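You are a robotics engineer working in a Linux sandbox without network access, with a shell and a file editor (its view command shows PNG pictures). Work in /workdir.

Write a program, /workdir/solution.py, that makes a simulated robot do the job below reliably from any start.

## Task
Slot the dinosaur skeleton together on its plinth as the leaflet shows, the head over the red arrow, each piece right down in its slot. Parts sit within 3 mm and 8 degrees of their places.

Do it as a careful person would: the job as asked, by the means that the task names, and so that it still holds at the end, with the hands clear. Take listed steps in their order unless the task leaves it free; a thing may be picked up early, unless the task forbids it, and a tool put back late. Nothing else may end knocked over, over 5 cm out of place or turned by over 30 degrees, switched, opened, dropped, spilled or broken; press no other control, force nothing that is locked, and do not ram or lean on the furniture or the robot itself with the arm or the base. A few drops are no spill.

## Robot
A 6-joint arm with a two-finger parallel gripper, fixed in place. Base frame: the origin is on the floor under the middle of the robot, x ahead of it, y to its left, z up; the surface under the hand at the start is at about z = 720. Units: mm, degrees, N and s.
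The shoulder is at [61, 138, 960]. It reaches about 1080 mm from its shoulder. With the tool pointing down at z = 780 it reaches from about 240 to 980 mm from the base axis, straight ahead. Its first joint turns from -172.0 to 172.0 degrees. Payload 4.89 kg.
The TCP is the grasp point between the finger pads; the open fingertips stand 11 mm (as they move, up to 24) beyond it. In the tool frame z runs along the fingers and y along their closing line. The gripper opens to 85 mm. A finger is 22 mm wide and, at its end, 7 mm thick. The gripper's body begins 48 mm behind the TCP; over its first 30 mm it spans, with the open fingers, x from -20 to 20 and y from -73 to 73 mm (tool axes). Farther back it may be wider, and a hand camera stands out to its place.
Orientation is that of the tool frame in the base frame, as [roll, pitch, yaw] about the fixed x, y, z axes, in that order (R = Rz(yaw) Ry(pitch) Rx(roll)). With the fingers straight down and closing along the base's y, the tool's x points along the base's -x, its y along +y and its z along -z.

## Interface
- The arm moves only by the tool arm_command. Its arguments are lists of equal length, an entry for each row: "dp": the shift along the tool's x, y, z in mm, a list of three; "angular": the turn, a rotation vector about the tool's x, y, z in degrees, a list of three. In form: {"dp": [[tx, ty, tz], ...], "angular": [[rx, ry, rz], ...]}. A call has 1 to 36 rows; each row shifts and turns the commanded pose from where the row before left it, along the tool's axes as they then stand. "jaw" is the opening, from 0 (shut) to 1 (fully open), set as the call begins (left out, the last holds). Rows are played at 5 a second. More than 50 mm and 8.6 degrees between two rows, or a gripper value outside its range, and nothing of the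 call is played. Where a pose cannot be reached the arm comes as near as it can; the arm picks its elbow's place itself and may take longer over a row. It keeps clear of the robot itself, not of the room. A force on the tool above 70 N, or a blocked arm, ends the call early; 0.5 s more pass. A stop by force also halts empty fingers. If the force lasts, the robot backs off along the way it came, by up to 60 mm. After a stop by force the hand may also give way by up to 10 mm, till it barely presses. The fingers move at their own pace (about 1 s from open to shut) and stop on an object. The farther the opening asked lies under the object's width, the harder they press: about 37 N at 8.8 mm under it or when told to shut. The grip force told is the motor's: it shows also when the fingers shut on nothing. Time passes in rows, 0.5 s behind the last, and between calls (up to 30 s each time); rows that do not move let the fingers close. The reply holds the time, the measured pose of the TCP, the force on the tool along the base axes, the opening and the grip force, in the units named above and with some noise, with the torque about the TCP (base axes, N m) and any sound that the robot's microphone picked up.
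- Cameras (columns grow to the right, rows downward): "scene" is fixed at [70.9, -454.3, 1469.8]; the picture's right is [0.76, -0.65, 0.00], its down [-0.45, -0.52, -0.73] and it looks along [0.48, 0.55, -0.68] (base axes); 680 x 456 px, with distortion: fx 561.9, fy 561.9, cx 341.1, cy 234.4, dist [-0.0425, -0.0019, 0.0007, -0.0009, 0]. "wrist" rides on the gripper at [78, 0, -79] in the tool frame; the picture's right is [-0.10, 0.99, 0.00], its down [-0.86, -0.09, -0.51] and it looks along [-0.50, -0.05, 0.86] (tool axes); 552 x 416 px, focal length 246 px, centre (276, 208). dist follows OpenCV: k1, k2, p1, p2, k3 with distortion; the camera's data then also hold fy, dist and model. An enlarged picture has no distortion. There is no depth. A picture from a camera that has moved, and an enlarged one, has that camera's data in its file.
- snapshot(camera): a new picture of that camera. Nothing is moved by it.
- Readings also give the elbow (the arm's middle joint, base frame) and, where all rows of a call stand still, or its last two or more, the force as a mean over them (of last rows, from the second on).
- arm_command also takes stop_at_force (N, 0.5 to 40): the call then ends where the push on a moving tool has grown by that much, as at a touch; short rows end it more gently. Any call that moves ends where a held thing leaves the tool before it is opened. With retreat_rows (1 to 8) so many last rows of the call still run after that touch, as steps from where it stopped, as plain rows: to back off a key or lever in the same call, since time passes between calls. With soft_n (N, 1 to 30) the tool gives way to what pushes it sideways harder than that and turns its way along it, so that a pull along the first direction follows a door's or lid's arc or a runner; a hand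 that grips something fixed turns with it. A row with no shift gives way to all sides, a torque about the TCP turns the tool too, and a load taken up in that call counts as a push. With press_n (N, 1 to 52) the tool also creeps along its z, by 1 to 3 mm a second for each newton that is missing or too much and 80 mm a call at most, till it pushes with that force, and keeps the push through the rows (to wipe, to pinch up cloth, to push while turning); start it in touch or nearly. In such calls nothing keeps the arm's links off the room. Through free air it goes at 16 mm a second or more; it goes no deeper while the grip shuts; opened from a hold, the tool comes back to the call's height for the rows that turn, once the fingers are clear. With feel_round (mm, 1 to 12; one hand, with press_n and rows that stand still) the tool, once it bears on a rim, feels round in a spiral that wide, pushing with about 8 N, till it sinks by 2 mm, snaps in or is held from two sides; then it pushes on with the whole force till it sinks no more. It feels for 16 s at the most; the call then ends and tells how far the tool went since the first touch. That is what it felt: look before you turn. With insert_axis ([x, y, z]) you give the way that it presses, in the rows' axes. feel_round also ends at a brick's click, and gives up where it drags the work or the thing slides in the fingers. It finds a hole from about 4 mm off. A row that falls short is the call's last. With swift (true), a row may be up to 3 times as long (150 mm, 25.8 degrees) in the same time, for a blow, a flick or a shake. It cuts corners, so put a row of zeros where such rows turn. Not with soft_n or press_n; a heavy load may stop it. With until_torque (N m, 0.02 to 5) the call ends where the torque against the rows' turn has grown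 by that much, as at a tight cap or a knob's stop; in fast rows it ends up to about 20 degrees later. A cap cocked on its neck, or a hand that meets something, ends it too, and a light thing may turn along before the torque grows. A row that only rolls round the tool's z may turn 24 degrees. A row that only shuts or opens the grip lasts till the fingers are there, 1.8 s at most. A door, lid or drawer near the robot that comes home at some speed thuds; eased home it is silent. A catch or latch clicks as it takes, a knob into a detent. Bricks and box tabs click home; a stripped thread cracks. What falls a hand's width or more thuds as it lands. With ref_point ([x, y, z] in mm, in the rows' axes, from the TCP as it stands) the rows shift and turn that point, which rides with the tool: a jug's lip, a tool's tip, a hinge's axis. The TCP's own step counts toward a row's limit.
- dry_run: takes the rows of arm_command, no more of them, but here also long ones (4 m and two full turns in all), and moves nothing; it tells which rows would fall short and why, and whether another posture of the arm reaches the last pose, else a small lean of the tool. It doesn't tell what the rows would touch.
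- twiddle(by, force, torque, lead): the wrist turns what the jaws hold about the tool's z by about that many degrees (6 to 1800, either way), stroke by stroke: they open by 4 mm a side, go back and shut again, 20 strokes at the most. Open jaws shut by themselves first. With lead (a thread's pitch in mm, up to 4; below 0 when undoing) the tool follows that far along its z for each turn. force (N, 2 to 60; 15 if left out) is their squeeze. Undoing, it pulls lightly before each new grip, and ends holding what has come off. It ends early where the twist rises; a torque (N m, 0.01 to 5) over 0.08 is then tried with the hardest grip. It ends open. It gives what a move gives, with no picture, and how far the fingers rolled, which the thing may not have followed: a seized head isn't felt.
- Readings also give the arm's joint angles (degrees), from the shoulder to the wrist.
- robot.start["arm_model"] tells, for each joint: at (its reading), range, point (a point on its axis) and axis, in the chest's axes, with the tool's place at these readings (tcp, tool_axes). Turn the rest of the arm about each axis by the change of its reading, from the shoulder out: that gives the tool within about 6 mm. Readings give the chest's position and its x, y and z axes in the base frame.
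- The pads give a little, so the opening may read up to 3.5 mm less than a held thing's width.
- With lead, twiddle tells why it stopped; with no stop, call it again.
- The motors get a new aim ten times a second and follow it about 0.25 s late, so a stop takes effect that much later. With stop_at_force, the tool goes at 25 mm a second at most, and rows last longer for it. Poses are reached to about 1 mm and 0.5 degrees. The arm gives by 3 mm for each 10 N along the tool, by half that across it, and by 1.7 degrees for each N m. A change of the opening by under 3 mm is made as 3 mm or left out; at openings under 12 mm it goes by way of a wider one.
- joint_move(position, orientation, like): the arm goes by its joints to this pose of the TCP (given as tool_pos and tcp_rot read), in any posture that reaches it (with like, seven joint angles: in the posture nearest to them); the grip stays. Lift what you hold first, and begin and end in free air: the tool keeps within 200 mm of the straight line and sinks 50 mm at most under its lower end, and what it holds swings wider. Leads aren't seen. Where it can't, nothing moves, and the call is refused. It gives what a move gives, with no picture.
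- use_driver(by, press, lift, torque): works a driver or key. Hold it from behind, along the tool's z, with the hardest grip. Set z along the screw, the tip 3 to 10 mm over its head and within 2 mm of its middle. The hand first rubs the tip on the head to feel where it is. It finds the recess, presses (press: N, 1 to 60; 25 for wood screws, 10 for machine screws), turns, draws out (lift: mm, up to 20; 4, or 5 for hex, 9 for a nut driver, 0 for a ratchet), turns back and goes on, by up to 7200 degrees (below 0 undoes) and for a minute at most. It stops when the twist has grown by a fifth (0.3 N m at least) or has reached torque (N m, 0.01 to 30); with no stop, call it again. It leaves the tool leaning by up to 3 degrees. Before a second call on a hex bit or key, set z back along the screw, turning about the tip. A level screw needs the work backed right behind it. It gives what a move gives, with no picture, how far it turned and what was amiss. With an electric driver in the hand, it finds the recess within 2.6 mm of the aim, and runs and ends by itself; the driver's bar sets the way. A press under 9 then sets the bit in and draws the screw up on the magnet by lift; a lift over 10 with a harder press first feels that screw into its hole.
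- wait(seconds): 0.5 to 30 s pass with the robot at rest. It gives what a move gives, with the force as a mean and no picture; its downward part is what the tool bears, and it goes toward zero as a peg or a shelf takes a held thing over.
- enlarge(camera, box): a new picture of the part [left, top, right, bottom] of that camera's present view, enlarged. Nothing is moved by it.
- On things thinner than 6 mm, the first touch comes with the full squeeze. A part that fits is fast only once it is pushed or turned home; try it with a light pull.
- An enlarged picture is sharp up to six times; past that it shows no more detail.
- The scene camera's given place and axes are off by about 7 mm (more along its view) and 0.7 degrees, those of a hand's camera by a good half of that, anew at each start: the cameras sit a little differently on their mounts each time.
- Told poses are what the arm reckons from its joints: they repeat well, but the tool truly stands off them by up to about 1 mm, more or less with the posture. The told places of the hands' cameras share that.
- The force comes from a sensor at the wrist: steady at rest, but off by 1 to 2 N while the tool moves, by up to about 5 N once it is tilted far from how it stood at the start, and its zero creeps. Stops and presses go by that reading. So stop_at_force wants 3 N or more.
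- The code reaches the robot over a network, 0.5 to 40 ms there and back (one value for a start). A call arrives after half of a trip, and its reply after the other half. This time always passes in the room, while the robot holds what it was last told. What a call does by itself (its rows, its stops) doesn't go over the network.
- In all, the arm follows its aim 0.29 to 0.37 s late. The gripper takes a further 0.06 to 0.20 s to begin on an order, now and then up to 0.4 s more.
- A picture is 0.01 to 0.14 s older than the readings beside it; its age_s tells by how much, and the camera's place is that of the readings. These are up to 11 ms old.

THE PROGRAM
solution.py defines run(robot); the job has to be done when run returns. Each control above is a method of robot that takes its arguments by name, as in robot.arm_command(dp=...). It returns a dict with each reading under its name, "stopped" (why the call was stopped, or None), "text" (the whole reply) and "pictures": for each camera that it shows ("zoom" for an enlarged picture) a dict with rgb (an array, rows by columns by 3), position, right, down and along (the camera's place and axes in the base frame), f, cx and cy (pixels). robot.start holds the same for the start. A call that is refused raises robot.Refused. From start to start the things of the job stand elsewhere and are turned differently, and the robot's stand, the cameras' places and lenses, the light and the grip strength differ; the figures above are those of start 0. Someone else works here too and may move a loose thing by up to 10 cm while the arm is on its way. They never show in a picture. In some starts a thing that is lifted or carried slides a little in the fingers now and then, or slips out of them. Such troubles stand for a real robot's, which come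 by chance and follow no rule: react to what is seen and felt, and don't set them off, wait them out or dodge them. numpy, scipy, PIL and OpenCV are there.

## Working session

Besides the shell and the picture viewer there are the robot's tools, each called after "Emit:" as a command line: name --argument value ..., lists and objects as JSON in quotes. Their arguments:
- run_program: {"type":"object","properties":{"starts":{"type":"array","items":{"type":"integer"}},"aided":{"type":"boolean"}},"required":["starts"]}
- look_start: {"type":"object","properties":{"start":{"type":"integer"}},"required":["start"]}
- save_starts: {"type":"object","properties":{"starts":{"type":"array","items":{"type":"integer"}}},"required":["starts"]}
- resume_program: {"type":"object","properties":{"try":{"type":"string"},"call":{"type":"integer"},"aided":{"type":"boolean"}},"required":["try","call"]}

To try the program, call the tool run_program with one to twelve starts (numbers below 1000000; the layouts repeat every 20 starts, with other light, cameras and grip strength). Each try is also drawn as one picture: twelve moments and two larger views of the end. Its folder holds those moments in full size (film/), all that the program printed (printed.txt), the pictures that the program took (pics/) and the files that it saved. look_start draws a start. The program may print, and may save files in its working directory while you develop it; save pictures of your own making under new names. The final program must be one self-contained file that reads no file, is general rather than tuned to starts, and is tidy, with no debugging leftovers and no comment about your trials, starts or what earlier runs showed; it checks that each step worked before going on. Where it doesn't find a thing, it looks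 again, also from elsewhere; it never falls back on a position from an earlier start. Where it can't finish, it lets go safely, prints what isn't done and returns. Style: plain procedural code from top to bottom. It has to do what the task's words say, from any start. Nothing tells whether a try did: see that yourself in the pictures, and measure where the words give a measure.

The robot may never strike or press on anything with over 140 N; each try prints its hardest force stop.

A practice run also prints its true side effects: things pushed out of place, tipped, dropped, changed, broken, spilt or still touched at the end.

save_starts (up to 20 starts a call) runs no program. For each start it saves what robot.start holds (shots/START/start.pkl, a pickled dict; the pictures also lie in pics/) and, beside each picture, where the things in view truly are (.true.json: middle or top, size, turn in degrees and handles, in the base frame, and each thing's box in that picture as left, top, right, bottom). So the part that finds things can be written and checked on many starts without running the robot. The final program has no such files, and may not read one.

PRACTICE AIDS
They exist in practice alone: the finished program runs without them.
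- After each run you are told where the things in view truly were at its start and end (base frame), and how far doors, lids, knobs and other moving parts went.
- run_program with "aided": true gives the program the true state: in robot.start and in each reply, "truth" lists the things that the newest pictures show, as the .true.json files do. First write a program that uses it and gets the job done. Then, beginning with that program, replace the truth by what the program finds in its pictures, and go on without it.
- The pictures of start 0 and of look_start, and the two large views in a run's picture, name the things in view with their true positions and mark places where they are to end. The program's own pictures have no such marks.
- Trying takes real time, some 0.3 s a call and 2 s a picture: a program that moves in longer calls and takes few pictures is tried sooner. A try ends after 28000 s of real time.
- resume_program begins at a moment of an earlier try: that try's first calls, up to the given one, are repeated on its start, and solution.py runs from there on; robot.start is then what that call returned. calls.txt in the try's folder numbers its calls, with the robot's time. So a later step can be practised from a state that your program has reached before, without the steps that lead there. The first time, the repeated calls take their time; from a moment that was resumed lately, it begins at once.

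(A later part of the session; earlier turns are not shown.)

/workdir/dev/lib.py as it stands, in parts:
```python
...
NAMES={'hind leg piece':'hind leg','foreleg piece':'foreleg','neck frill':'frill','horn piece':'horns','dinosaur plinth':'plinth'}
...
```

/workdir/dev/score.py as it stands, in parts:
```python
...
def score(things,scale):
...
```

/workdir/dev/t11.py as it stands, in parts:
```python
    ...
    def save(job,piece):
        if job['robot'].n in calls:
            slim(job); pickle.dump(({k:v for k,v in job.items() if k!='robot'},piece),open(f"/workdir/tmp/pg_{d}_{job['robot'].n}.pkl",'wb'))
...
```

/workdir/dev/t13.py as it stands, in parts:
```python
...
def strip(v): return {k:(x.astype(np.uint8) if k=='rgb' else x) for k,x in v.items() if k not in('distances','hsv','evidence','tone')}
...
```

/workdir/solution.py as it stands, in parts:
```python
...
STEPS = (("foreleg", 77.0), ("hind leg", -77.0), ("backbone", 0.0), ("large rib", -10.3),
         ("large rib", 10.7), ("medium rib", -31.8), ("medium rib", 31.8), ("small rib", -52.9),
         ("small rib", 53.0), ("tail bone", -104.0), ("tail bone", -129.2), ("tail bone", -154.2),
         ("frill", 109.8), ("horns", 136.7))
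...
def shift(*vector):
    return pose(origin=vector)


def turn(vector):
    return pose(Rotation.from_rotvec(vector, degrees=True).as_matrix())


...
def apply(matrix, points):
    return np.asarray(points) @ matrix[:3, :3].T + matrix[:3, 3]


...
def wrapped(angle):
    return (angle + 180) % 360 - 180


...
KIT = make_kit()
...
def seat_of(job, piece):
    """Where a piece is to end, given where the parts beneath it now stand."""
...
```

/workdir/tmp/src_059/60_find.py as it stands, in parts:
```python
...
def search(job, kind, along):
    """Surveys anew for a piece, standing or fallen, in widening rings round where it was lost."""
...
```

View /workdir/runs/059_start212/film.png

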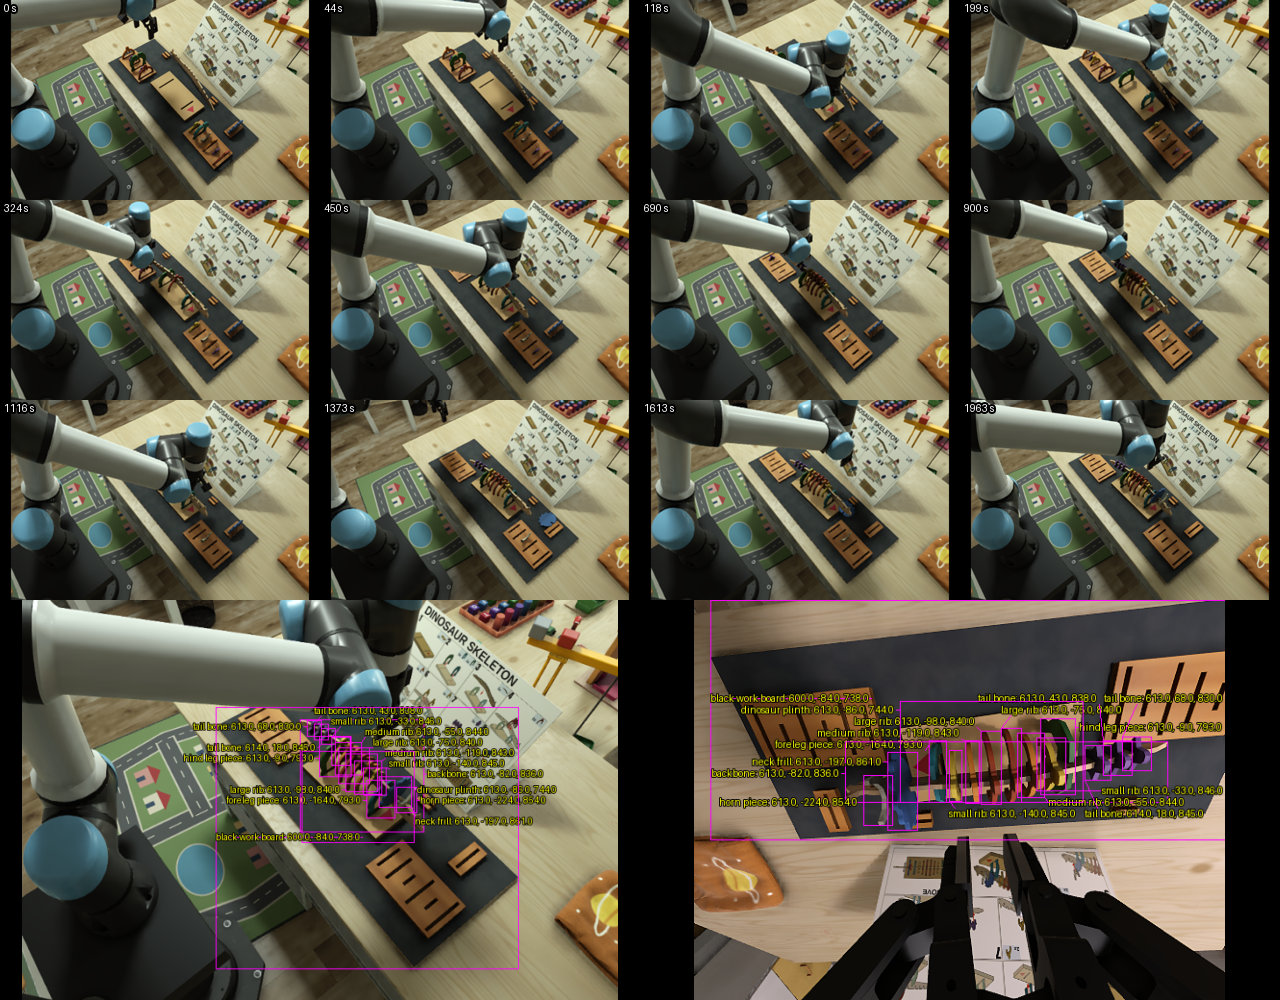

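```bash
cd /workdir && for d in runs/059*; do echo $d; awk '{$1="";$2="";$3="";print}' $d/calls.txt | sort | uniq -c | sort -rn | head -8; tail -1 $d/calls.txt; done
```

```text
runs/059_start211
    380    arm_command
    292    enlarge
     30    dry_run
     10    snapshot
712 1125.8 s arm_command
runs/059_start212
    563    arm_command
    464    enlarge
     44    dry_run
     28    snapshot
1099 1963.4 s arm_command
runs/059_start213
    375    arm_command
    303    enlarge
     28    dry_run
     19    snapshot
725 1220.6 s arm_command
runs/059_start214
    485    arm_command
    404    enlarge
     39    dry_run
     37    snapshot
965 1772.2 s arm_command
runs/059_start215
    345    arm_command
    283    enlarge
     28    dry_run
     10    snapshot
666 1087.3 s arm_command
runs/059_start216
    437    arm_command
    388    enlarge
     30    dry_run
     19    snapshot
874 1460.8 s arm_command
```

Emit:
run_program --starts '[217,218,219,203,204,210]'

```text
start 217: the program ran to its end; ended at 1426 s after 850 calls; force stops 0; side effects: none; picture: runs/060_start217/film.png
truly, at the start (base frame, mm): hind leg piece middle [544.0, -403.0, 781.0], turned 92.0 degrees; foreleg piece middle [540.0, -268.0, 781.0], turned 92.0 degrees; backbone middle [695.0, 8.0, 757.0], turned 82.0 degrees; small rib middle [526.0, 243.0, 761.0], turned 92.0 degrees; medium rib middle [542.0, -336.0, 767.0], turned 92.0 degrees; large rib middle [528.0, 142.0, 773.0], turned 92.0 degrees; large rib middle [527.0, 209.0, 773.0], turned 92.0 degrees; medium rib middle [528.0, 330.0, 764.0], turned 89.0 degrees; small rib middle [539.0, -235.0, 761.0], turned 92.0 degrees; tail bone middle [528.0, 175.0, 747.0], turned 92.0 degrees; tail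 bone middle [525.0, 276.0, 747.0], turned -86.0 degrees; tail bone middle [543.0, -369.0, 747.0], turned 92.0 degrees; neck frill middle [680.0, -340.0, 762.0], turned 92.0 degrees; horn piece middle [539.0, -302.0, 754.0], turned 92.0 degrees; dinosaur plinth middle [583.0, -45.0, 734.0], turned -88.0 degrees; black work board middle [578.0, -45.0, 728.0], turned -88.0 degrees
truly, at the end (base frame, mm): hind leg piece middle [582.0, 23.0, 784.0], turned 93.0 degrees; foreleg piece middle [591.0, -135.0, 784.0], turned 93.0 degrees; backbone middle [586.0, -52.0, 828.0], turned -87.0 degrees; small rib middle [589.0, -111.0, 837.0], turned 93.0 degrees; medium rib middle [588.0, -89.0, 835.0], turned 94.0 degrees; large rib middle [586.0, -45.0, 832.0], turned 93.0 degrees; large rib middle [587.0, -67.0, 832.0], turned 93.0 degrees; medium rib middle [584.0, -23.0, 836.0], turned 93.0 degrees; small rib middle [583.0, -2.0, 838.0], turned 93.0 degrees; tail bone middle [578.0, 76.0, 830.0], turned 93.0 degrees; tail bone middle [581.0, 51.0, 838.0], turned -87.0 degrees; tail bone middle [577.0, 102.0, 822.0], turned 93.0 degrees; neck frill middle [593.0, -169.0, 855.0], turned 93.0 degrees; horn piece middle [594.0, -197.0, 847.0], turned 93.0 degrees; dinosaur plinth middle [586.0, -56.0, 734.0], turned -87.0 degrees; black work board middle [578.0, -45.0, 728.0], turned -88.0 degrees

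start 218: the program ran to its end; ended at 1081 s after 664 calls; force stops 0; side effects: none; picture: runs/060_start218/film.png
truly, at the start (base frame, mm): hind leg piece middle [541.0, 187.0, 780.0], turned 96.0 degrees; foreleg piece middle [591.0, -267.0, 780.0], turned 96.0 degrees; backbone middle [723.0, 4.0, 760.0], turned 96.0 degrees; small rib middle [537.0, 219.0, 761.0], turned 96.0 degrees; medium rib middle [598.0, -331.0, 767.0], turned 96.0 degrees; large rib middle [548.0, 123.0, 772.0], turned 96.0 degrees; large rib middle [608.0, -413.0, 769.0], turned -83.0 degrees; medium rib middle [531.0, 303.0, 764.0], turned 94.0 degrees; small rib middle [588.0, -235.0, 761.0], turned 96.0 degrees; tail bone middle [545.0, 155.0, 748.0], turned 96.0 degrees; tail bone middle [534.0, 251.0, 748.0], turned 96.0 degrees; tail bone middle [602.0, -363.0, 748.0], turned 96.0 degrees; neck frill middle [731.0, -324.0, 762.0], turned 96.0 degrees; horn piece middle [593.0, -299.0, 754.0], turned 96.0 degrees; dinosaur plinth middle [615.0, -51.0, 735.0], turned -84.0 degrees; black work board middle [610.0, -51.0, 729.0], turned -84.0 degrees
truly, at the end (base frame, mm): hind leg piece middle [607.0, 25.0, 783.0], turned 96.0 degrees; foreleg piece middle [624.0, -126.0, 783.0], turned 97.0 degrees; backbone middle [616.0, -46.0, 825.0], turned -84.0 degrees; small rib middle [622.0, -102.0, 834.0], turned 96.0 degrees; medium rib middle [619.0, -82.0, 832.0], turned 97.0 degrees; large rib middle [615.0, -39.0, 829.0], turned 96.0 degrees; large rib middle [617.0, -62.0, 829.0], turned -83.0 degrees; medium rib middle [613.0, -19.0, 833.0], turned 96.0 degrees; small rib middle [610.0, 1.0, 835.0], turned 96.0 degrees; tail bone middle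 [599.0, 100.0, 819.0], turned 96.0 degrees; tail bone middle [604.0, 51.0, 835.0], turned 96.0 degrees; tail bone middle [602.0, 76.0, 827.0], turned 96.0 degrees; neck frill middle [628.0, -158.0, 850.0], turned 97.0 degrees; horn piece middle [631.0, -184.0, 843.0], turned 96.0 degrees; dinosaur plinth middle [616.0, -50.0, 735.0], turned -84.0 degrees; black work board middle [610.0, -51.0, 729.0], turned -84.0 degrees

start 219: the program ran to its end; ended at 1516 s after 987 calls; force stops 0; side effects: none; picture: runs/060_start219/film.png
truly, at the start (base frame, mm): hind leg piece middle [541.0, 147.0, 781.0], turned 89.0 degrees; foreleg piece middle [532.0, -328.0, 781.0], turned 89.0 degrees; backbone middle [693.0, -88.0, 757.0], turned 78.0 degrees; small rib middle [542.0, 180.0, 761.0], turned 89.0 degrees; medium rib middle [531.0, -395.0, 767.0], turned 89.0 degrees; large rib middle [540.0, 80.0, 773.0], turned 89.0 degrees; large rib middle [518.0, -483.0, 770.0], turned 85.0 degrees; medium rib middle [543.0, 247.0, 767.0], turned 89.0 degrees; small rib middle [533.0, -295.0, 761.0], turned -92.0 degrees; tail bone middle [541.0, 113.0, 747.0], turned 89.0 degrees; tail bone middle [543.0, 214.0, 747.0], turned 89.0 degrees; tail bone middle [530.0, -429.0, 747.0], turned 89.0 degrees; neck frill middle [668.0, -406.0, 762.0], turned 89.0 degrees; horn piece middle [530.0, -362.0, 754.0], turned 89.0 degrees; dinosaur plinth middle [586.0, -108.0, 734.0], turned -91.0 degrees; black work board middle [581.0, -108.0, 728.0], turned -91.0 degrees
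truly, at the end (base frame, mm): hind leg piece middle [588.0, -29.0, 784.0], turned 89.0 degrees; foreleg piece middle [584.0, -186.0, 784.0], turned 89.0 degrees; backbone middle [586.0, -102.0, 828.0], turned -91.0 degrees; small rib middle [585.0, -161.0, 837.0], turned 89.0 degrees; medium rib middle [585.0, -140.0, 835.0], turned 89.0 degrees; large rib middle [586.0, -118.0, 832.0], turned 89.0 degrees; large rib middle [586.0, -96.0, 832.0], turned 88.0 degrees; medium rib middle [587.0, -74.0, 836.0], turned 89.0 degrees; small rib middle [587.0, -53.0, 838.0], turned -91.0 degrees; tail bone middle [589.0, 51.0, 822.0], turned 89.0 degrees; tail bone middle [588.0, 25.0, 830.0], turned 89.0 degrees; tail bone middle [588.0, -1.0, 838.0], turned 89.0 degrees; neck frill middle [584.0, -219.0, 853.0], turned 89.0 degrees; horn piece middle [584.0, -247.0, 847.0], turned 87.0 degrees; dinosaur plinth middle [586.0, -108.0, 734.0], turned -91.0 degrees; black work board middle [581.0, -108.0, 728.0], turned -91.0 degrees

start 203: the program ran to its end; ended at 1288 s after 779 calls; force stops 0; side effects: none; picture: runs/060_start203/film.png
truly, at the start (base frame, mm): hind leg piece middle [614.0, 68.0, 772.0], turned -92.0 degrees; foreleg piece middle [597.0, -314.0, 772.0], turned 88.0 degrees; backbone middle [765.0, -73.0, 752.0], turned 88.0 degrees; small rib middle [618.0, 162.0, 753.0], turned -93.0 degrees; medium rib middle [594.0, -377.0, 759.0], turned 88.0 degrees; large rib middle [617.0, 131.0, 764.0], turned -92.0 degrees; large rib middle [592.0, -440.0, 764.0], turned 88.0 degrees; medium rib middle [621.0, 225.0, 759.0], turned 88.0 degrees; small rib middle [599.0, -283.0, 753.0], turned 88.0 degrees; tail bone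 middle [615.0, 99.0, 740.0], turned 88.0 degrees; tail bone middle [619.0, 194.0, 740.0], turned 88.0 degrees; tail bone middle [593.0, -408.0, 740.0], turned 89.0 degrees; neck frill middle [723.0, -390.0, 754.0], turned 88.0 degrees; horn piece middle [595.0, -346.0, 747.0], turned -93.0 degrees
truly, at the end (base frame, mm): hind leg piece middle [659.0, -37.0, 775.0], turned -93.0 degrees; foreleg piece middle [651.0, -184.0, 775.0], turned 87.0 degrees; backbone middle [656.0, -106.0, 816.0], turned -93.0 degrees; small rib middle [652.0, -161.0, 824.0], turned -93.0 degrees; medium rib middle [657.0, -79.0, 823.0], turned 86.0 degrees; large rib middle [655.0, -121.0, 819.0], turned -93.0 degrees; large rib middle [656.0, -100.0, 820.0], turned 85.0 degrees; medium rib middle [654.0, -141.0, 822.0], turned 88.0 degrees; small rib middle [658.0, -60.0, 825.0], turned 87.0 degrees; tail bone middle [663.0, 37.0, 810.0], turned 87.0 degrees; tail bone middle [661.0, -11.0, 825.0], turned 86.0 degrees; tail bone middle [662.0, 13.0, 818.0], turned 87.0 degrees; neck frill middle [650.0, -216.0, 840.0], turned 87.0 degrees; horn piece middle [648.0, -241.0, 834.0], turned -94.0 degrees; dinosaur plinth middle [655.0, -111.0, 728.0], turned -93.0 degrees; black work board middle [648.0, -109.0, 722.0], turned -92.0 degrees

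start 204: the program ran to its end; ended at 1773 s after 1057 calls; force stops 0; side effects: none; picture: runs/060_start204/film.png
truly, at the start (base frame, mm): hind leg piece middle [600.0, 233.0, 780.0], turned 94.0 degrees; foreleg piece middle [632.0, -235.0, 780.0], turned 94.0 degrees; backbone middle [768.0, 39.0, 756.0], turned 104.0 degrees; small rib middle [598.0, 266.0, 760.0], turned 94.0 degrees; medium rib middle [636.0, -301.0, 766.0], turned 94.0 degrees; large rib middle [604.0, 167.0, 772.0], turned 94.0 degrees; large rib middle [616.0, -363.0, 770.0], turned 88.0 degrees; medium rib middle [593.0, 332.0, 766.0], turned 94.0 degrees; small rib middle [630.0, -202.0, 760.0], turned 94.0 degrees; tail bone middle [602.0, 200.0, 746.0], turned 94.0 degrees; tail bone middle [596.0, 299.0, 746.0], turned 94.0 degrees; tail bone middle [639.0, -334.0, 746.0], turned 94.0 degrees; neck frill middle [773.0, -299.0, 761.0], turned 94.0 degrees; horn piece middle [633.0, -268.0, 753.0], turned 94.0 degrees; dinosaur plinth middle [666.0, -14.0, 733.0], turned -86.0 degrees; black work board middle [661.0, -14.0, 727.0], turned -86.0 degrees
truly, at the end (base frame, mm): hind leg piece middle [661.0, 60.0, 783.0], turned 94.0 degrees; foreleg piece middle [672.0, -95.0, 783.0], turned 94.0 degrees; backbone middle [666.0, -13.0, 826.0], turned -86.0 degrees; small rib middle [663.0, 36.0, 836.0], turned 94.0 degrees; medium rib middle [669.0, -50.0, 833.0], turned 95.0 degrees; large rib middle [666.0, -7.0, 830.0], turned 93.0 degrees; large rib middle [668.0, -28.0, 830.0], turned 94.0 degrees; medium rib middle [665.0, 15.0, 834.0], turned 93.0 degrees; small rib middle [671.0, -70.0, 835.0], turned 94.0 degrees; tail bone middle [659.0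, 87.0, 835.0], turned 94.0 degrees; tail bone middle [657.0, 113.0, 829.0], turned 94.0 degrees; tail bone middle [655.0, 138.0, 822.0], turned 94.0 degrees; neck frill middle [675.0, -127.0, 851.0], turned 94.0 degrees; horn piece middle [677.0, -155.0, 845.0], turned 94.0 degrees; dinosaur plinth middle [667.0, -17.0, 733.0], turned -86.0 degrees; black work board middle [661.0, -15.0, 727.0], turned -86.0 degrees

start 210: the program ran to its end; ended at 2448 s after 1405 calls; force stops 0; side effects: none; picture: runs/060_start210/film.png
truly, at the start (base frame, mm): hind leg piece middle [732.0, -110.0, 780.0], turned -129.0 degrees; foreleg piece middle [481.0, -416.0, 780.0], turned 51.0 degrees; backbone middle [770.0, -320.0, 759.0], turned 51.0 degrees; small rib middle [794.0, -34.0, 760.0], turned 51.0 degrees; medium rib middle [440.0, -466.0, 766.0], turned 51.0 degrees; large rib middle [773.0, -59.0, 771.0], turned -129.0 degrees; large rib middle [399.0, -516.0, 771.0], turned 51.0 degrees; medium rib middle [835.0, 16.0, 766.0], turned 51.0 degrees; small rib middle [502.0, -390.0, 760.0], turned 51.0 degrees; tail bone middle [753.0, -85.0, 746.0], turned 51.0 degrees; tail bone middle [815.0, -9.0, 746.0], turned 51.0 degrees; tail bone middle [420.0, -491.0, 746.0], turned 51.0 degrees; neck frill middle [539.0, -556.0, 761.0], turned 51.0 degrees; horn piece middle [460.0, -440.0, 753.0], turned 51.0 degrees
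truly, at the end (base frame, mm): hind leg piece middle [704.0, -223.0, 782.0], turned -129.0 degrees; foreleg piece middle [608.0, -342.0, 782.0], turned 51.0 degrees; backbone middle [659.0, -280.0, 825.0], turned -129.0 degrees; small rib middle [689.0, -242.0, 834.0], turned 50.0 degrees; medium rib middle [635.0, -308.0, 832.0], turned 51.0 degrees; large rib middle [662.0, -275.0, 829.0], turned -130.0 degrees; large rib middle [649.0, -292.0, 829.0], turned 51.0 degrees; medium rib middle [676.0, -258.0, 833.0], turned 50.0 degrees; small rib middle [622.0, -324.0, 833.0], turned 50.0 degrees; tail bone middle [736.0, -184.0, 827.0], turned 51.0 degrees; tail bone middle [721.0, -203.0, 834.0], turned 51.0 degrees; tail bone middle [752.0, -165.0, 821.0], turned 51.0 degrees; neck frill middle [587.0, -367.0, 850.0], turned 51.0 degrees; horn piece middle [570.0, -388.0, 844.0], turned 51.0 degrees; dinosaur plinth middle [656.0, -283.0, 734.0], turned -129.0 degrees; black work board middle [651.0, -277.0, 728.0], turned -129.0 degrees
```

```bash
cd /workdir && mkdir -p tmp && cat > tmp/end060.txt <<'EOF'
217: hind leg piece middle [582.0, 23.0, 784.0], turned 93.0 degrees; foreleg piece middle [591.0, -135.0, 784.0], turned 93.0 degrees; backbone middle [586.0, -52.0, 828.0], turned -87.0 degrees; small rib middle [589.0, -111.0, 837.0], turned 93.0 degrees; medium rib middle [588.0, -89.0, 835.0], turned 94.0 degrees; large rib middle [586.0, -45.0, 832.0], turned 93.0 degrees; large rib middle [587.0, -67.0, 832.0], turned 93.0 degrees; medium rib middle [584.0, -23.0, 836.0], turned 93.0 degrees; small rib middle [583.0, -2.0, 838.0], turned 93.0 degrees; tail bone middle [578.0, 76.0, 830.0], turned 93.0 degrees; tail bone middle [581.0, 51.0, 838.0], turned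 -87.0 degrees; tail bone middle [577.0, 102.0, 822.0], turned 93.0 degrees; neck frill middle [593.0, -169.0, 855.0], turned 93.0 degrees; horn piece middle [594.0, -197.0, 847.0], turned 93.0 degrees; dinosaur plinth middle [586.0, -56.0, 734.0], turned -87.0 degrees
218: hind leg piece middle [607.0, 25.0, 783.0], turned 96.0 degrees; foreleg piece middle [624.0, -126.0, 783.0], turned 97.0 degrees; backbone middle [616.0, -46.0, 825.0], turned -84.0 degrees; small rib middle [622.0, -102.0, 834.0], turned 96.0 degrees; medium rib middle [619.0, -82.0, 832.0], turned 97.0 degrees; large rib middle [615.0, -39.0, 829.0], turned 96.0 degrees; large rib middle [617.0, -62.0, 829.0], turned -83.0 degrees; medium rib middle [613.0, -19.0, 833.0], turned 96.0 degrees; small rib middle [610.0, 1.0, 835.0], turned 96.0 degrees; tail bone middle [599.0, 100.0, 819.0], turned 96.0 degrees; tail bone middle [604.0, 51.0, 835.0], turned 96.0 degrees; tail bone middle [602.0, 76.0, 827.0], turned 96.0 degrees; neck frill middle [628.0, -158.0, 850.0], turned 97.0 degrees; horn piece middle [631.0, -184.0, 843.0], turned 96.0 degrees; dinosaur plinth middle [616.0, -50.0, 735.0], turned -84.0 degrees
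219: hind leg piece middle [588.0, -29.0, 784.0], turned 89.0 degrees; foreleg piece middle [584.0, -186.0, 784.0], turned 89.0 degrees; backbone middle [586.0, -102.0, 828.0], turned -91.0 degrees; small rib middle [585.0, -161.0, 837.0], turned 89.0 degrees; medium rib middle [585.0, -140.0, 835.0], turned 89.0 degrees; large rib middle [586.0, -118.0, 832.0], turned 89.0 degrees; large rib middle [586.0, -96.0, 832.0], turned 88.0 degrees; medium rib middle [587.0, -74.0, 836.0], turned 89.0 degrees; small rib middle [587.0, -53.0, 838.0], turned -91.0 degrees; tail bone middle [589.0, 51.0, 822.0], turned 89.0 degrees; tail bone middle [588.0, 25.0, 830.0], turned 89.0 degrees; tail bone middle [588.0, -1.0, 838.0], turned 89.0 degrees; neck frill middle [584.0, -219.0, 853.0], turned 89.0 degrees; horn piece middle [584.0, -247.0, 847.0], turned 87.0 degrees; dinosaur plinth middle [586.0, -108.0, 734.0], turned -91.0 degrees
203: hind leg piece middle [659.0, -37.0, 775.0], turned -93.0 degrees; foreleg piece middle [651.0, -184.0, 775.0], turned 87.0 degrees; backbone middle [656.0, -106.0, 816.0], turned -93.0 degrees; small rib middle [652.0, -161.0, 824.0], turned -93.0 degrees; medium rib middle [657.0, -79.0, 823.0], turned 86.0 degrees; large rib middle [655.0, -121.0, 819.0], turned -93.0 degrees; large rib middle [656.0, -100.0, 820.0], turned 85.0 degrees; medium rib middle [654.0, -141.0, 822.0], turned 88.0 degrees; small rib middle [658.0, -60.0, 825.0], turned 87.0 degrees; tail bone middle [663.0, 37.0, 810.0], turned 87.0 degrees; tail bone middle [661.0, -11.0, 825.0], turned 86.0 degrees; tail bone middle [662.0, 13.0, 818.0], turned 87.0 degrees; neck frill middle [650.0, -216.0, 840.0], turned 87.0 degrees; horn piece middle [648.0, -241.0, 834.0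], turned -94.0 degrees; dinosaur plinth middle [655.0, -111.0, 728.0], turned -93.0 degrees
204: hind leg piece middle [661.0, 60.0, 783.0], turned 94.0 degrees; foreleg piece middle [672.0, -95.0, 783.0], turned 94.0 degrees; backbone middle [666.0, -13.0, 826.0], turned -86.0 degrees; small rib middle [663.0, 36.0, 836.0], turned 94.0 degrees; medium rib middle [669.0, -50.0, 833.0], turned 95.0 degrees; large rib middle [666.0, -7.0, 830.0], turned 93.0 degrees; large rib middle [668.0, -28.0, 830.0], turned 94.0 degrees; medium rib middle [665.0, 15.0, 834.0], turned 93.0 degrees; small rib middle [671.0, -70.0, 835.0], turned 94.0 degrees; tail bone middle [659.0, 87.0, 835.0], turned 94.0 degrees; tail bone middle [657.0, 113.0, 829.0], turned 94.0 degrees; tail bone middle [655.0, 138.0, 822.0], turned 94.0 degrees; neck frill middle [675.0, -127.0, 851.0], turned 94.0 degrees; horn piece middle [677.0, -155.0, 845.0], turned 94.0 degrees; dinosaur plinth middle [667.0, -17.0, 733.0], turned -86.0 degrees
210: hind leg piece middle [704.0, -223.0, 782.0], turned -129.0 degrees; foreleg piece middle [608.0, -342.0, 782.0], turned 51.0 degrees; backbone middle [659.0, -280.0, 825.0], turned -129.0 degrees; small rib middle [689.0, -242.0, 834.0], turned 50.0 degrees; medium rib middle [635.0, -308.0, 832.0], turned 51.0 degrees; large rib middle [662.0, -275.0, 829.0], turned -130.0 degrees; large rib middle [649.0, -292.0, 829.0], turned 51.0 degrees; medium rib middle [676.0, -258.0, 833.0], turned 50.0 degrees; small rib middle [622.0, -324.0, 833.0], turned 50.0 degrees; tail bone middle [736.0, -184.0, 827.0], turned 51.0 degrees; tail bone middle [721.0, -203.0, 834.0], turned 51.0 degrees; tail bone middle [752.0, -165.0, 821.0], turned 51.0 degrees; neck frill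 middle [587.0, -367.0, 850.0], turned 51.0 degrees; horn piece middle [570.0, -388.0, 844.0], turned 51.0 degrees; dinosaur plinth middle [656.0, -283.0, 734.0], turned -129.0 degrees
EOF
cat > tmp/sc060.py <<'EOF'
import sys
sys.argv=['x']
exec(open('/workdir/dev/score.py').read())
def errs(things,scale):
    p=[o for o in things if 'plinth' in o['name']][0]
    job={'scale':scale,'skeleton':[{'kind':'plinth','pose':shift(*p['centre'])@turn(p['yaw']*Z)}]}
    out=[]
    for kind,along in STEPS:
        b={'kind':kind,'along':along}; b['pose']=seat_of(job,b); job['skeleton'].append(b)
        c=apply(b['pose'],np.r_[(KIT[kind]['low']+KIT[kind]['high'])/2*scale,0])
        cand=[o for o in things if NAMES.get(o['name'],o['name'])==kind]
        o=min(cand,key=lambda o:np.linalg.norm(o['centre']-c)); e=(o['centre']-c)@job['skeleton'][0]['pose'][:3,:3]
        a=abs(wrapped(o['yaw']-p['yaw'])) if 'back' in o['name'] else abs(wrapped(2*(o['yaw']-p['yaw']))/2)
        out.append((kind,e,a))
    return out
for line in open('/workdir/tmp/end060.txt'):
    n,rest=line.split(':',1)
    things=[{'name':m[1].strip(),'centre':np.array(eval(m[2])),'yaw':float(m[3])} for m in re.finditer(r'([a-z ]+) middle (\[.*?\]), turned (\S+)',rest)]
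    s=min(np.arange(.9,1.1,.002),key=lambda s:sum(e@e for _,e,_ in errs(things,s)))
    E=errs(things,s); w=max(E,key=lambda t:np.linalg.norm(t[1]))
    print(n,'scale %.3f'%s,'n',len(E),'worst %.1f mm'%np.linalg.norm(w[1]),w[0],np.round(w[1],1),'worst turn %.0f'%max(a for *_,a in E))
EOF
python3 tmp/sc060.py; for d in runs/060*; do echo $d $(wc -c < $d/printed.txt) $(md5sum < $d/solution.py); done
```

```text
217 scale 1.024 n 14 worst 1.7 mm frill [0.8 1.1 1.1] worst turn 1
218 scale 0.980 n 14 worst 1.6 mm large rib [ 1.6 -0.3 -0.1] worst turn 1
219 scale 1.022 n 14 worst 1.6 mm medium rib [-1.5  0.4 -0.3] worst turn 2
203 scale 0.956 n 14 worst 1.8 mm medium rib [-1.7  0.3 -0.7] worst turn 2
204 scale 1.010 n 14 worst 2.2 mm tail bone [ 0.3 -1.2  1.9] worst turn 1
210 scale 0.990 n 14 worst 1.7 mm tail bone [0.5 0.3 1.6] worst turn 1
runs/060_start203 0 981447ab34a37f128cbe450655d11650 -
runs/060_start204 0 981447ab34a37f128cbe450655d11650 -
runs/060_start210 0 981447ab34a37f128cbe450655d11650 -
runs/060_start217 0 981447ab34a37f128cbe450655d11650 -
runs/060_start218 0 981447ab34a37f128cbe450655d11650 -
runs/060_start219 0 981447ab34a37f128cbe450655d11650 -
```

View /workdir/runs/060_start210/film.png

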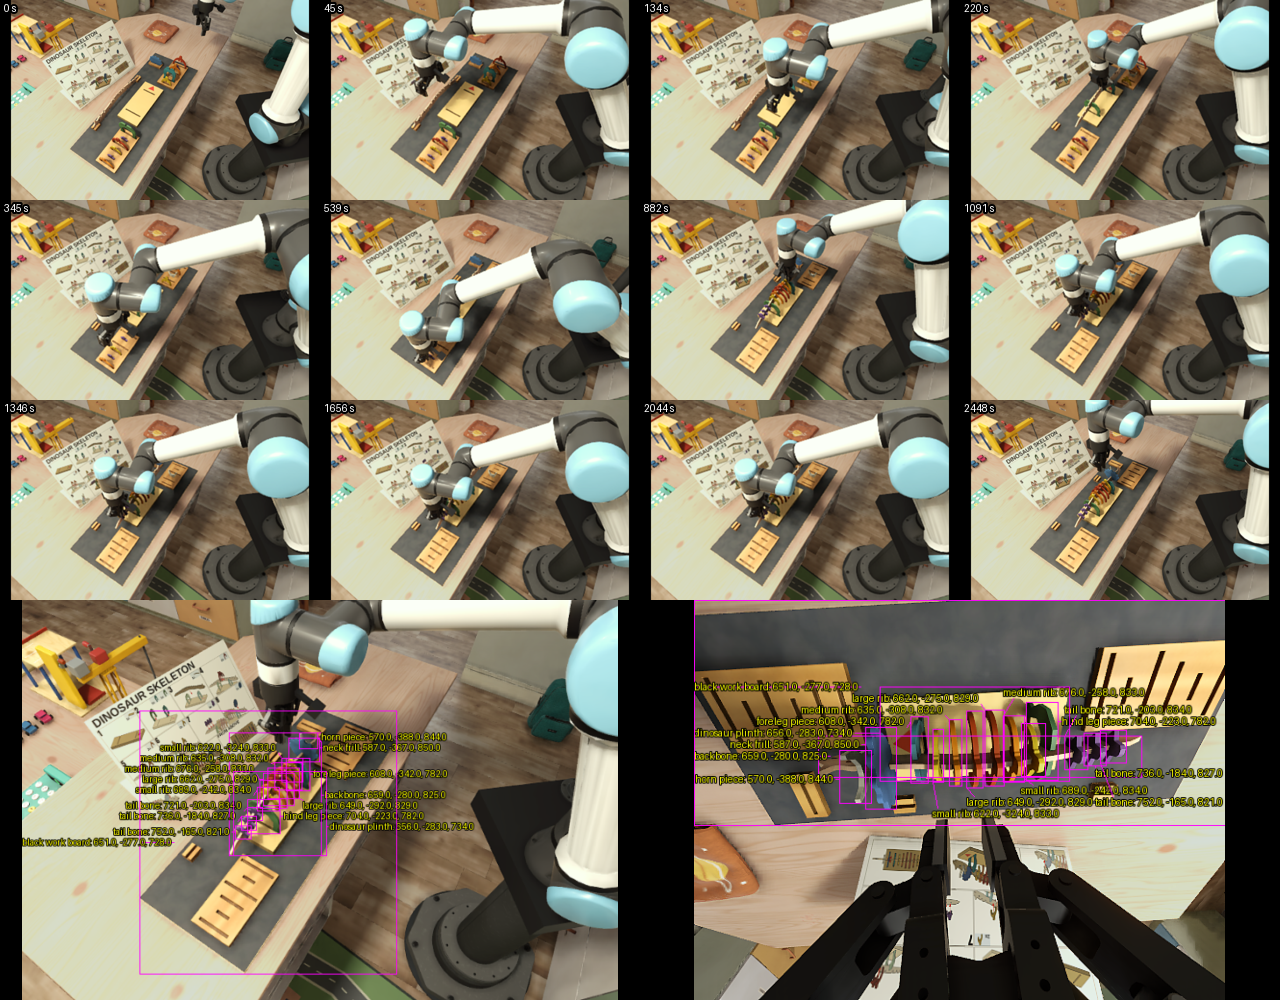

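View /workdir/runs/060_start204/film.png

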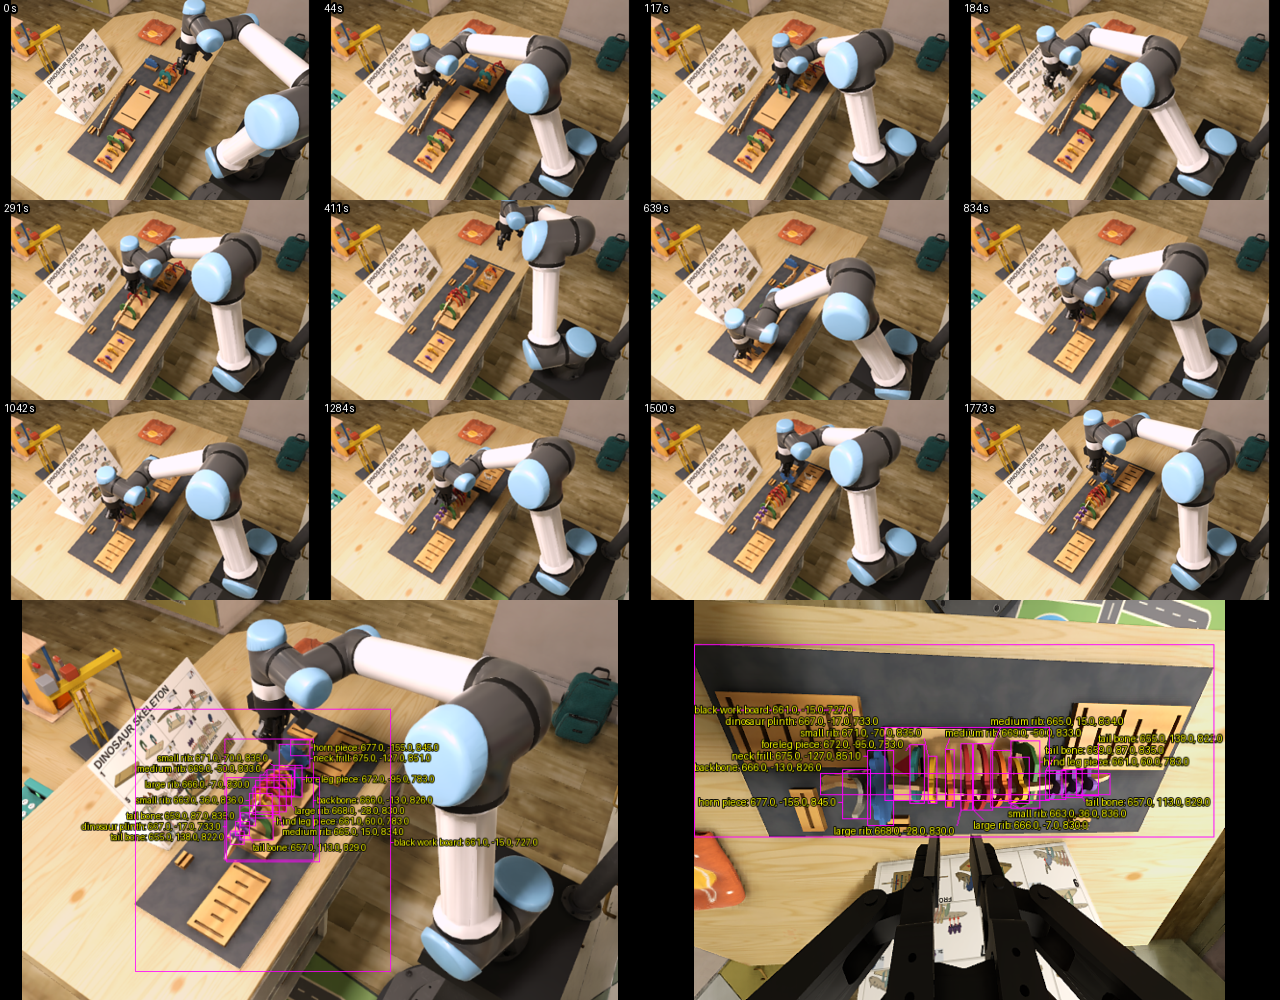

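```bash
cd /workdir && ls runs/060_start210/film; ls runs/060_start210/pics | wc -l; ls runs/060_start210/pics | tail -12; grep -n "^def " solution.py | sed -n '60,200p'; grep -rho '"tilt": [0-9.]*' shots 2>/dev/null | sort | uniq -c | sort -k3 -n | head -5
```

```text
00_0s.png
01_45s.png
02_134s.png
03_220s.png
04_345s.png
05_539s.png
06_882s.png
07_1091s.png
08_1346s.png
09_1656s.png
10_2044s.png
11_2448s.png
1430
991_zoom.json
991_zoom.png
992_zoom.json
992_zoom.png
994_zoom.json
994_zoom.png
995_zoom.json
995_zoom.png
997_zoom.json
997_zoom.png
998_zoom.json
998_zoom.png
741:def work_frame(job):
749:def plinth_matches(job, views, span):
756:def calibrate_hand_camera(job):
780:def calibrate_scene_camera(job, views):
796:def hsv_of(view):
801:def colour_mask(view, kind):
812:def facing(job, body, view):
818:def visible_face(job, body, view):
826:def colour_share(job, body, views):
835:def survey(job):
855:def grid_points(job, height):
861:def inset_of(job, points):
866:def uncovered(job, view):
884:def edge_evidence(view):
898:def chart(job, kind, area):
917:def probes(job, kind, turns, fallen):
933:def credit(cells, normals):
942:def postures(kind, fallen):
956:def rough_guesses(job, evidence, kind, fallen):
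984:def best_first(entries):
988:def piece_guesses(job, kind, area, fallen):
1010:def alike(first, second):
1016:def distinct(pieces, count):
1025:def distance(kind, first, second):
1033:def upright(piece):
1037:def on_board(job, piece):
1042:def merit_of(job, piece, views):
1062:def fit_loose(job, piece, views, span):
1075:def fit_turned(job, piece):
1089:def best_views(job, piece):
1100:def loose_pieces(job, kind, area, fallen):
1108:def take_stock(job):
1119:def without(bodies, piece):
1123:def inspect(job, piece):
1149:def search(job, kind, along):
1172:def find_piece(job, kind, along, known):
1182:def hip_of(job, leg):
1187:def seat_of(job, piece):
1204:def map_surroundings(job, piece):
1230:def struck(points, plates):
1241:def clashes(points, plates, floor):
1248:def lean_of(tool):
1252:def awkwardness(job, piece, grip, place):
1265:def squared(place):
1270:def between_pads(tool, place):
1279:def pinches_of(kind):
1284:def face_grips(job, piece):
1310:def edge_grip(job, place, pinch, lean, way):
1324:def edge_grips(job, piece):
1330:def held_pose(tool, piece, grip):
1337:def resting_places(job, piece):
1361:def cheapest(options, extra_cost, count):
1370:def grip_plans(job, piece):
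1386:def lifted(job, piece, grip, tool):
1395:def plan_grip(job, piece):
1413:def low_routes(job, piece, start, end):
1462:def holding(job, piece):
1466:def withdraw(job, opening):
1472:def still_there(job, piece):
1486:def grasp(job, piece, grip):
1517:def carry(job, piece, route):
1523:def fetch(job, piece, grip):
1548:def put_down(job, piece, place, opening):
1566:def drag_clear(job, piece):
1594:def both_views(job, points, margin):
1599:def shows(job, body, views):
1605:def carry_along(job, number, before):
1612:def track_plinth(job):
1623:def locate_plinth(job):
1644:def overhangs(piece):
1649:def hip_at(job, end):
1654:def follow_backbone(job, end, rock=4):
1667:def hold_up(job, piece, bearing):
1678:def measure_joint(job, piece, doubt):
1703:def joint_of(job, piece):
1710:def off_seat(job, piece, point=None):
1719:def tool_for(job, piece, height):
1728:def load_on(job, piece):
1733:def enter_plinth(job, piece):
1750:def enter_joint(job, piece):
1758:def push_home(job, piece):
1772:def ease_off(job, piece):
1777:def wiggle_to(job, piece, target, amplitude):
1787:def wiggle_home(job, piece):
1812:def drive_home(job, piece):
1823:def free_opening(piece):
1828:def slot_in(job, piece):
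1844:def grip_from_above(job, piece, point):
1851:def close_on(job, piece, grip, opening):
1864:def hover_over(job, along):
1871:def reseat_backbone(job, end, views):
1894:def settle_backbone(job, end):
1919:def measure_placed(job, piece, gap):
1933:def push_again(job, piece):
1946:def settle_piece(job, piece):
1966:def engaged(job, piece):
1975:def handle(job, piece):
2001:def parking_place(job, piece):
2008:def join_skeleton(job, piece, found_in_slot):
2023:def add_piece(job, kind, along):
2049:def set_up(job):
2062:def leave(job):
2070:def run(robot):
   2268 "tilt": 0
    168 "tilt": 1
     16 "tilt": 2
```

```bash
cd /workdir && tail -260 solution.py
```

```text
    """Pushes the piece that is held over its slot home and lets go; False if it does not go in."""
    enter = enter_plinth if piece["kind"] in LEGS else enter_joint
    for attempt in range(1, 5):
        if not (holding(job, piece) and locate_plinth(job)):
            break
        job["idle force"] = force_on(job)
        if measure_joint(job, piece, attempt) and enter(job, piece):
            drive_home(job, piece)
            return True
        move(job, tool_for(job, piece, HOVER), step=5, settle=2)
    return False


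# ---------------------------------------------------------------- checking and pressing home

def grip_from_above(job, piece, point):
    """The tool pose with the fingertips on the faces of a placed piece, at a point in its axes."""
    ahead = heading(job["work"][:3, 0])
    yaw = ahead + wrapped(2 * (heading(piece["pose"][:3, 2]) + 90 - ahead)) / 2
    return pointing_down(apply(piece["pose"], point) + fingertip_reach(THICKNESS) * Z, yaw)


def close_on(job, piece, grip, opening):
    """Goes down to a grip on a placed piece and shuts the jaws; False if they do not hold it."""
    travel(job, grip @ shift(0, 0, -40), settle=2, jaw=opening / 85)
    job["idle force"], piece["width"] = force_on(job), THICKNESS
    if move(job, grip, step=3, stop_at_force=5):
        set_jaws(job, 0)
    if holding(job, piece):
        return True
    set_jaws(job, opening)
    move(job, grip @ shift(0, 0, -45), step=8, settle=2)
    return False


def hover_over(job, along):
    """Brings the hand camera over a place along the skeleton."""
    x, y, _ = apply(job["plinth"]["pose"], along * job["scale"] * X)
    ahead = heading(job["work"][:3, 0])
    travel(job, pointing_down((x, y, clear_height(job)), ahead), settle=2)


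def reseat_backbone(job, end, views):
    """Grips the backbone's top edge over one leg, guides it into that leg and pushes it down."""
    backbone, leg, scale = job["skeleton"][3], job["skeleton"][1 if end > 0 else 2], job["scale"]
    before, seat, hip = backbone["pose"], seat_of(job, backbone), hip_at(job, end)
    align(job, leg, views, [0, 0, 0, 6, 0, 0], count=100)
    refine(job, [leg], views, [free(leg, [0.1, 0.1, 0.2, 3, 0.2, 0.05])])
    aside, gap, _ = off_seat(job, backbone, hip)
    grip = grip_from_above(job, backbone, hip + 16 * scale * Y)
    held = between_pads(grip, before)
    astray = (hip_of(job, leg) - apply(grip @ held, hip - 11 * scale * Y)) * (1, 1, 0)
    if close_on(job, backbone, grip, 26):
        if gap > 9:
            move(job, shift(0, 0, 2) @ grip, shift(*(astray + 2 * Z)) @ grip, step=1.5)
            move(job, shift(*(astray + (7 - gap) * Z)) @ grip, step=1.2, stop_at_force=8)
        home = seat @ shift(-np.clip(aside / 2, -0.8, 0.8), 0, 0) @ inverse(held)
        move(job, shift(0, 0, -5.5) @ home, step=1.2, stop_at_force=18)
        ease_off(job, backbone)
        move_by(job, (home - tool_pose(job))[:3, 3] * (1, 1, 0))
        set_jaws(job, 20)
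        backbone["pose"] = tool_pose(job) @ held
        carry_along(job, 3, before)


def settle_backbone(job, end):
    """Sees that the backbone is right down in both legs, with these upright; False if it is not."""
    backbone = job["skeleton"][3]
    for allowed in (1.2, 1.2, 1.4, 1.6, 2.0, 2.5):
        hover_over(job, -30 * np.sign(end))
        locate_plinth(job)
        views = follow_backbone(job, end, 10)
        for pivot, height in ((-end, 3), (end, 3), (-end, 10), (end, 10)):
            if not shows(job, backbone, views):
                before = backbone["pose"]
                backbone["pose"] = seat_of(job, backbone) @ shift(0, height, 0)
                carry_along(job, 3, before)
                views = follow_backbone(job, pivot, 20)
        if not shows(job, backbone, views):
            return False
        offsets = {end: off_seat(job, backbone, hip_at(job, end)) for end in (1, -1)}
        higher = max(offsets, key=lambda end: offsets[end][1])
        aside, gap, _ = offsets[higher]
        lean = turn_of(inverse(seat_of(job, backbone)) @ backbone["pose"])[0]
        if max(abs(aside), gap, 0.55 * abs(lean)) < allowed:
            return True
        reseat_backbone(job, higher, views)
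    return False


def measure_placed(job, piece, gap):
    """Measures a piece that stands about so far over its seat; False if it does not show."""
    hover_over(job, piece["along"] + 60 * np.sign(piece["along"]))
    bearer, joint = job["skeleton"][0 if piece["kind"] in LEGS else 3], joint_of(job, piece)
    piece["pose"] = seat_of(job, piece) @ shift(0, gap, 0)
    views = [dict(view, mount=dict(view["mount"]))
             for view in both_views(job, corners_of(job, piece), 40)]
    cameras = [free(view["mount"], [0.7, 0.7, 0.4, 1e-3, 1e-3, 1e-3]) for view in views]
    refine(job, [bearer], views, cameras, (4, 2))
    align(job, piece, views, [0, 5, 0.5, 5, 2, 2], joint, count=1500)
    refine(job, [bearer, piece], views, [free(piece, [0.2, 2, 0.3, 2, 1.5, 1.5], joint), *cameras])
    return shows(job, piece, views)


def push_again(job, piece):
    """Grips a piece that stands partway down its slot, rights it and pushes it home."""
    gap = off_seat(job, piece)[1]
    grip = grip_from_above(job, piece, np.append(GRIPS[piece["kind"]][0], 0) * job["scale"])
    if close_on(job, piece, grip, free_opening(piece) + 3 * (gap > 9)):
        piece.update(pose=between_pads(tool_pose(job), piece["pose"]), held=True)
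        if gap > 9:
            move(job, tool_for(job, piece, max(gap, 14)), step=1.5)
            measure_joint(job, piece, 1)
            move(job, tool_for(job, piece, 13), step=1.5, stop_at_force=12)
        drive_home(job, piece)


def settle_piece(job, piece):
    """Sees that a placed piece is right down, and pushes again if not; False if it is not then."""
    if piece["kind"] == "backbone":
        return settle_backbone(job, 1)
    for allowed in (1.2, 1.6, 2.0, 2.5):
        if overhangs(piece) and not settle_backbone(job, piece["along"]):
            return False
        gap = max(off_seat(job, piece)[1], 0)
        if not (measure_placed(job, piece, gap)
                or locate_plinth(job) and measure_placed(job, piece, gap)
                or measure_placed(job, piece, gap + 10)):
            return False
        if off_seat(job, piece)[1] < allowed:
            return True
        push_again(job, piece)
    return False


# ---------------------------------------------------------------- the job

def engaged(job, piece):
    """Whether a piece that was found loose stands in its own slot, if not yet right down."""
    aside, gap, astray = off_seat(job, piece)
    axes = (inverse(seat_of(job, piece)) @ piece["pose"])[:3, :3]
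    mouth = PLINTH_SLOT_DEPTH - 4 if piece["kind"] in LEGS else JOINT_DEPTH - 4
    square = axes[2, 2] if piece["kind"] == "backbone" else abs(axes[2, 2])
    return axes[1, 1] > 0.9 and square > 0.97 and gap < mouth and abs(aside) < 9 and abs(astray) < 4


def handle(job, piece):
    """Slots a loose piece in, or else puts it where it can be taken better; True if it is in."""
    grip = plan_grip(job, piece)
    if on_board(job, piece) and not upright(piece) and (not grip or len(job["failed grips"]) > 1):
        job["failed grips"] = []
        drag_clear(job, piece)
        return False
    if not (grip and fetch(job, piece, grip)):
        return False
    if not grip["final"]:
        put_down(job, piece, grip["place"], grip["opening"])
        return False
    if slot_in(job, piece):
        return True
    if holding(job, piece):
        place = parking_place(job, piece)
        over = shift(0, 0, CARRYING_HEIGHT) @ place @ inverse(piece["pose"])
        carry(job, piece, low_routes(job, piece, tool_pose(job), over)[0])
        put_down(job, piece, place, 22)
    else:
        piece.update(pose=tool_pose(job) @ piece["pose"], held=False)
    if len(job["skeleton"]) > 3:
        settle_backbone(job, 1)
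    return False


def parking_place(job, piece):
    """A free place on the board for a piece that is held upright over the skeleton."""
    spot = apply(job["work"], -125 * X) if piece["kind"] == "backbone" else job["spots"][0]
    foot = KIT[piece["kind"]]["low"][1] * job["scale"]
    return shift(*spot - foot * Z) @ squared(tool_pose(job) @ piece["pose"])


def join_skeleton(job, piece, found_in_slot):
    """Counts a piece that is in its slot with the skeleton; False if it is not right down there."""
    job["loose"] = without(job["loose"], piece)
    job["skeleton"].append(piece)
    measured = found_in_slot and piece["kind"] != "backbone"
    seen_home = measured and off_seat(job, piece)[1] < 1.5
    if measured and not seen_home:
        push_again(job, piece)
    if settle_piece(job, piece) or seen_home:
        del piece["views"]
        return True
    job["skeleton"].pop()
    return False


def add_piece(job, kind, along):
    """Finds a piece of this kind and slots it in at its place; False if that cannot be done."""
    piece, job["failed grips"], misfits = None, [], 0
    for _ in range(20):
        last_place = piece and piece.get("last held at", piece["pose"][:3, 3])
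        if not piece:
            piece = find_piece(job, kind, along, job["loose"])
        elif not inspect(job, piece):
            job["lost at"][kind] = last_place
            piece = find_piece(job, kind, along, [])
        if not piece:
            break
        piece["along"] = along
        if len(job["skeleton"]) > 3 and not on_board(job, piece):
            hover_over(job, 0)
            follow_backbone(job, along, 10)
        found_in_slot = engaged(job, piece)
        if found_in_slot or handle(job, piece):
            if join_skeleton(job, piece, found_in_slot):
                return True
            misfits += 1
        if misfits == 3:
            break
    return False


def set_up(job):
    """Finds the plinth, calibrates the cameras on it and finds the pieces; False if that fails."""
    for _ in range(3):
        job.update(scale=1.0, mounts={"wrist": {"pose": pose()}, "scene": {"pose": pose()}})
        job["plinth"] = find_plinth(job, PLINTH_TOP_GUESS)
        if job["plinth"] and calibrate_hand_camera(job):
            job.update(work=work_frame(job), skeleton=[job["plinth"]])
            take_stock(job)
            return True
        move(job, pointing_down((450, 0, PLINTH_TOP_GUESS + 340), 0))
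    return False


def leave(job):
    """Sets down whatever is still in the fingers, and lifts the hand clear."""
    if job["reading"]["gripper_force"] > 10 and job["reading"]["opening"] > 2:
        move_by(job, (job["work"][2, 3] + 25 - tool_pose(job)[2, 3]) * Z, step=4, stop_at_force=4)
        withdraw(job, min(job["reading"]["opening"] + 12, 85))
    move_by(job, (clear_height(job) + 60 - tool_pose(job)[2, 3]) * Z)


def run(robot):
    job = {"robot": robot, "reading": robot.start, "skeleton": [], "loose": [], "lost at": {},
           "random": np.random.default_rng(0)}
    job["hand camera"] = inverse(tool_pose(job)) @ told_pose(robot.start["pictures"]["wrist"])
    steps = list(STEPS)
    try:
        if set_up(job):
            while steps and add_piece(job, *steps[0]):
                steps.pop(0)
            if len(job["skeleton"]) > 3 and not settle_backbone(job, -1):
                print("The backbone is not right down in the legs.")
        else:
            print("The plinth could not be found and measured.")
    except robot.Refused as refusal:
        print("The robot refused a call:", refusal)
    if job["skeleton"]:
        leave(job)
    if steps:
        print("Not slotted in:", ", ".join(kind for kind, _ in steps))
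```

```bash
cd /workdir && cat > tmp/tailview.py <<'EOF'
import glob,re,sys,json,numpy as np
from PIL import Image,ImageDraw
def sheet(d,t0,t1,out,n=20):
    times={int(l.split()[0]):float(l.split()[1]) for l in open(f'runs/{d}/calls.txt')}
    fs=sorted((int(re.search(r'/(\d+)_\w+\.png',f)[1]),f) for f in glob.glob(f'runs/{d}/pics/*.png'))
    fs=[(k,f) for k,f in fs if t0<=times.get(k,0)<=t1]
    idx=np.unique(np.linspace(0,len(fs)-1,n).astype(int))
    S=Image.new('RGB',(5*300,((len(idx)+4)//5)*240))
    for j,i in enumerate(idx):
        k,f=fs[i]; im=Image.open(f).convert('RGB'); im.thumbnail((300,240))
        ImageDraw.Draw(im).text((2,2),f'{k} {times.get(k,0):.0f}s',fill=(255,255,0)); S.paste(im,(j%5*300,j//5*240))
    S.save(out)
sheet(sys.argv[1],float(sys.argv[2]),float(sys.argv[3]),sys.argv[4],int(sys.argv[5]))
EOF
python3 tmp/tailview.py 060_start210 800 2200 tmp/tail210.png 25; python3 tmp/tailview.py 060_start204 700 1420 tmp/tail204.png 20
```

```text
(no output)
```

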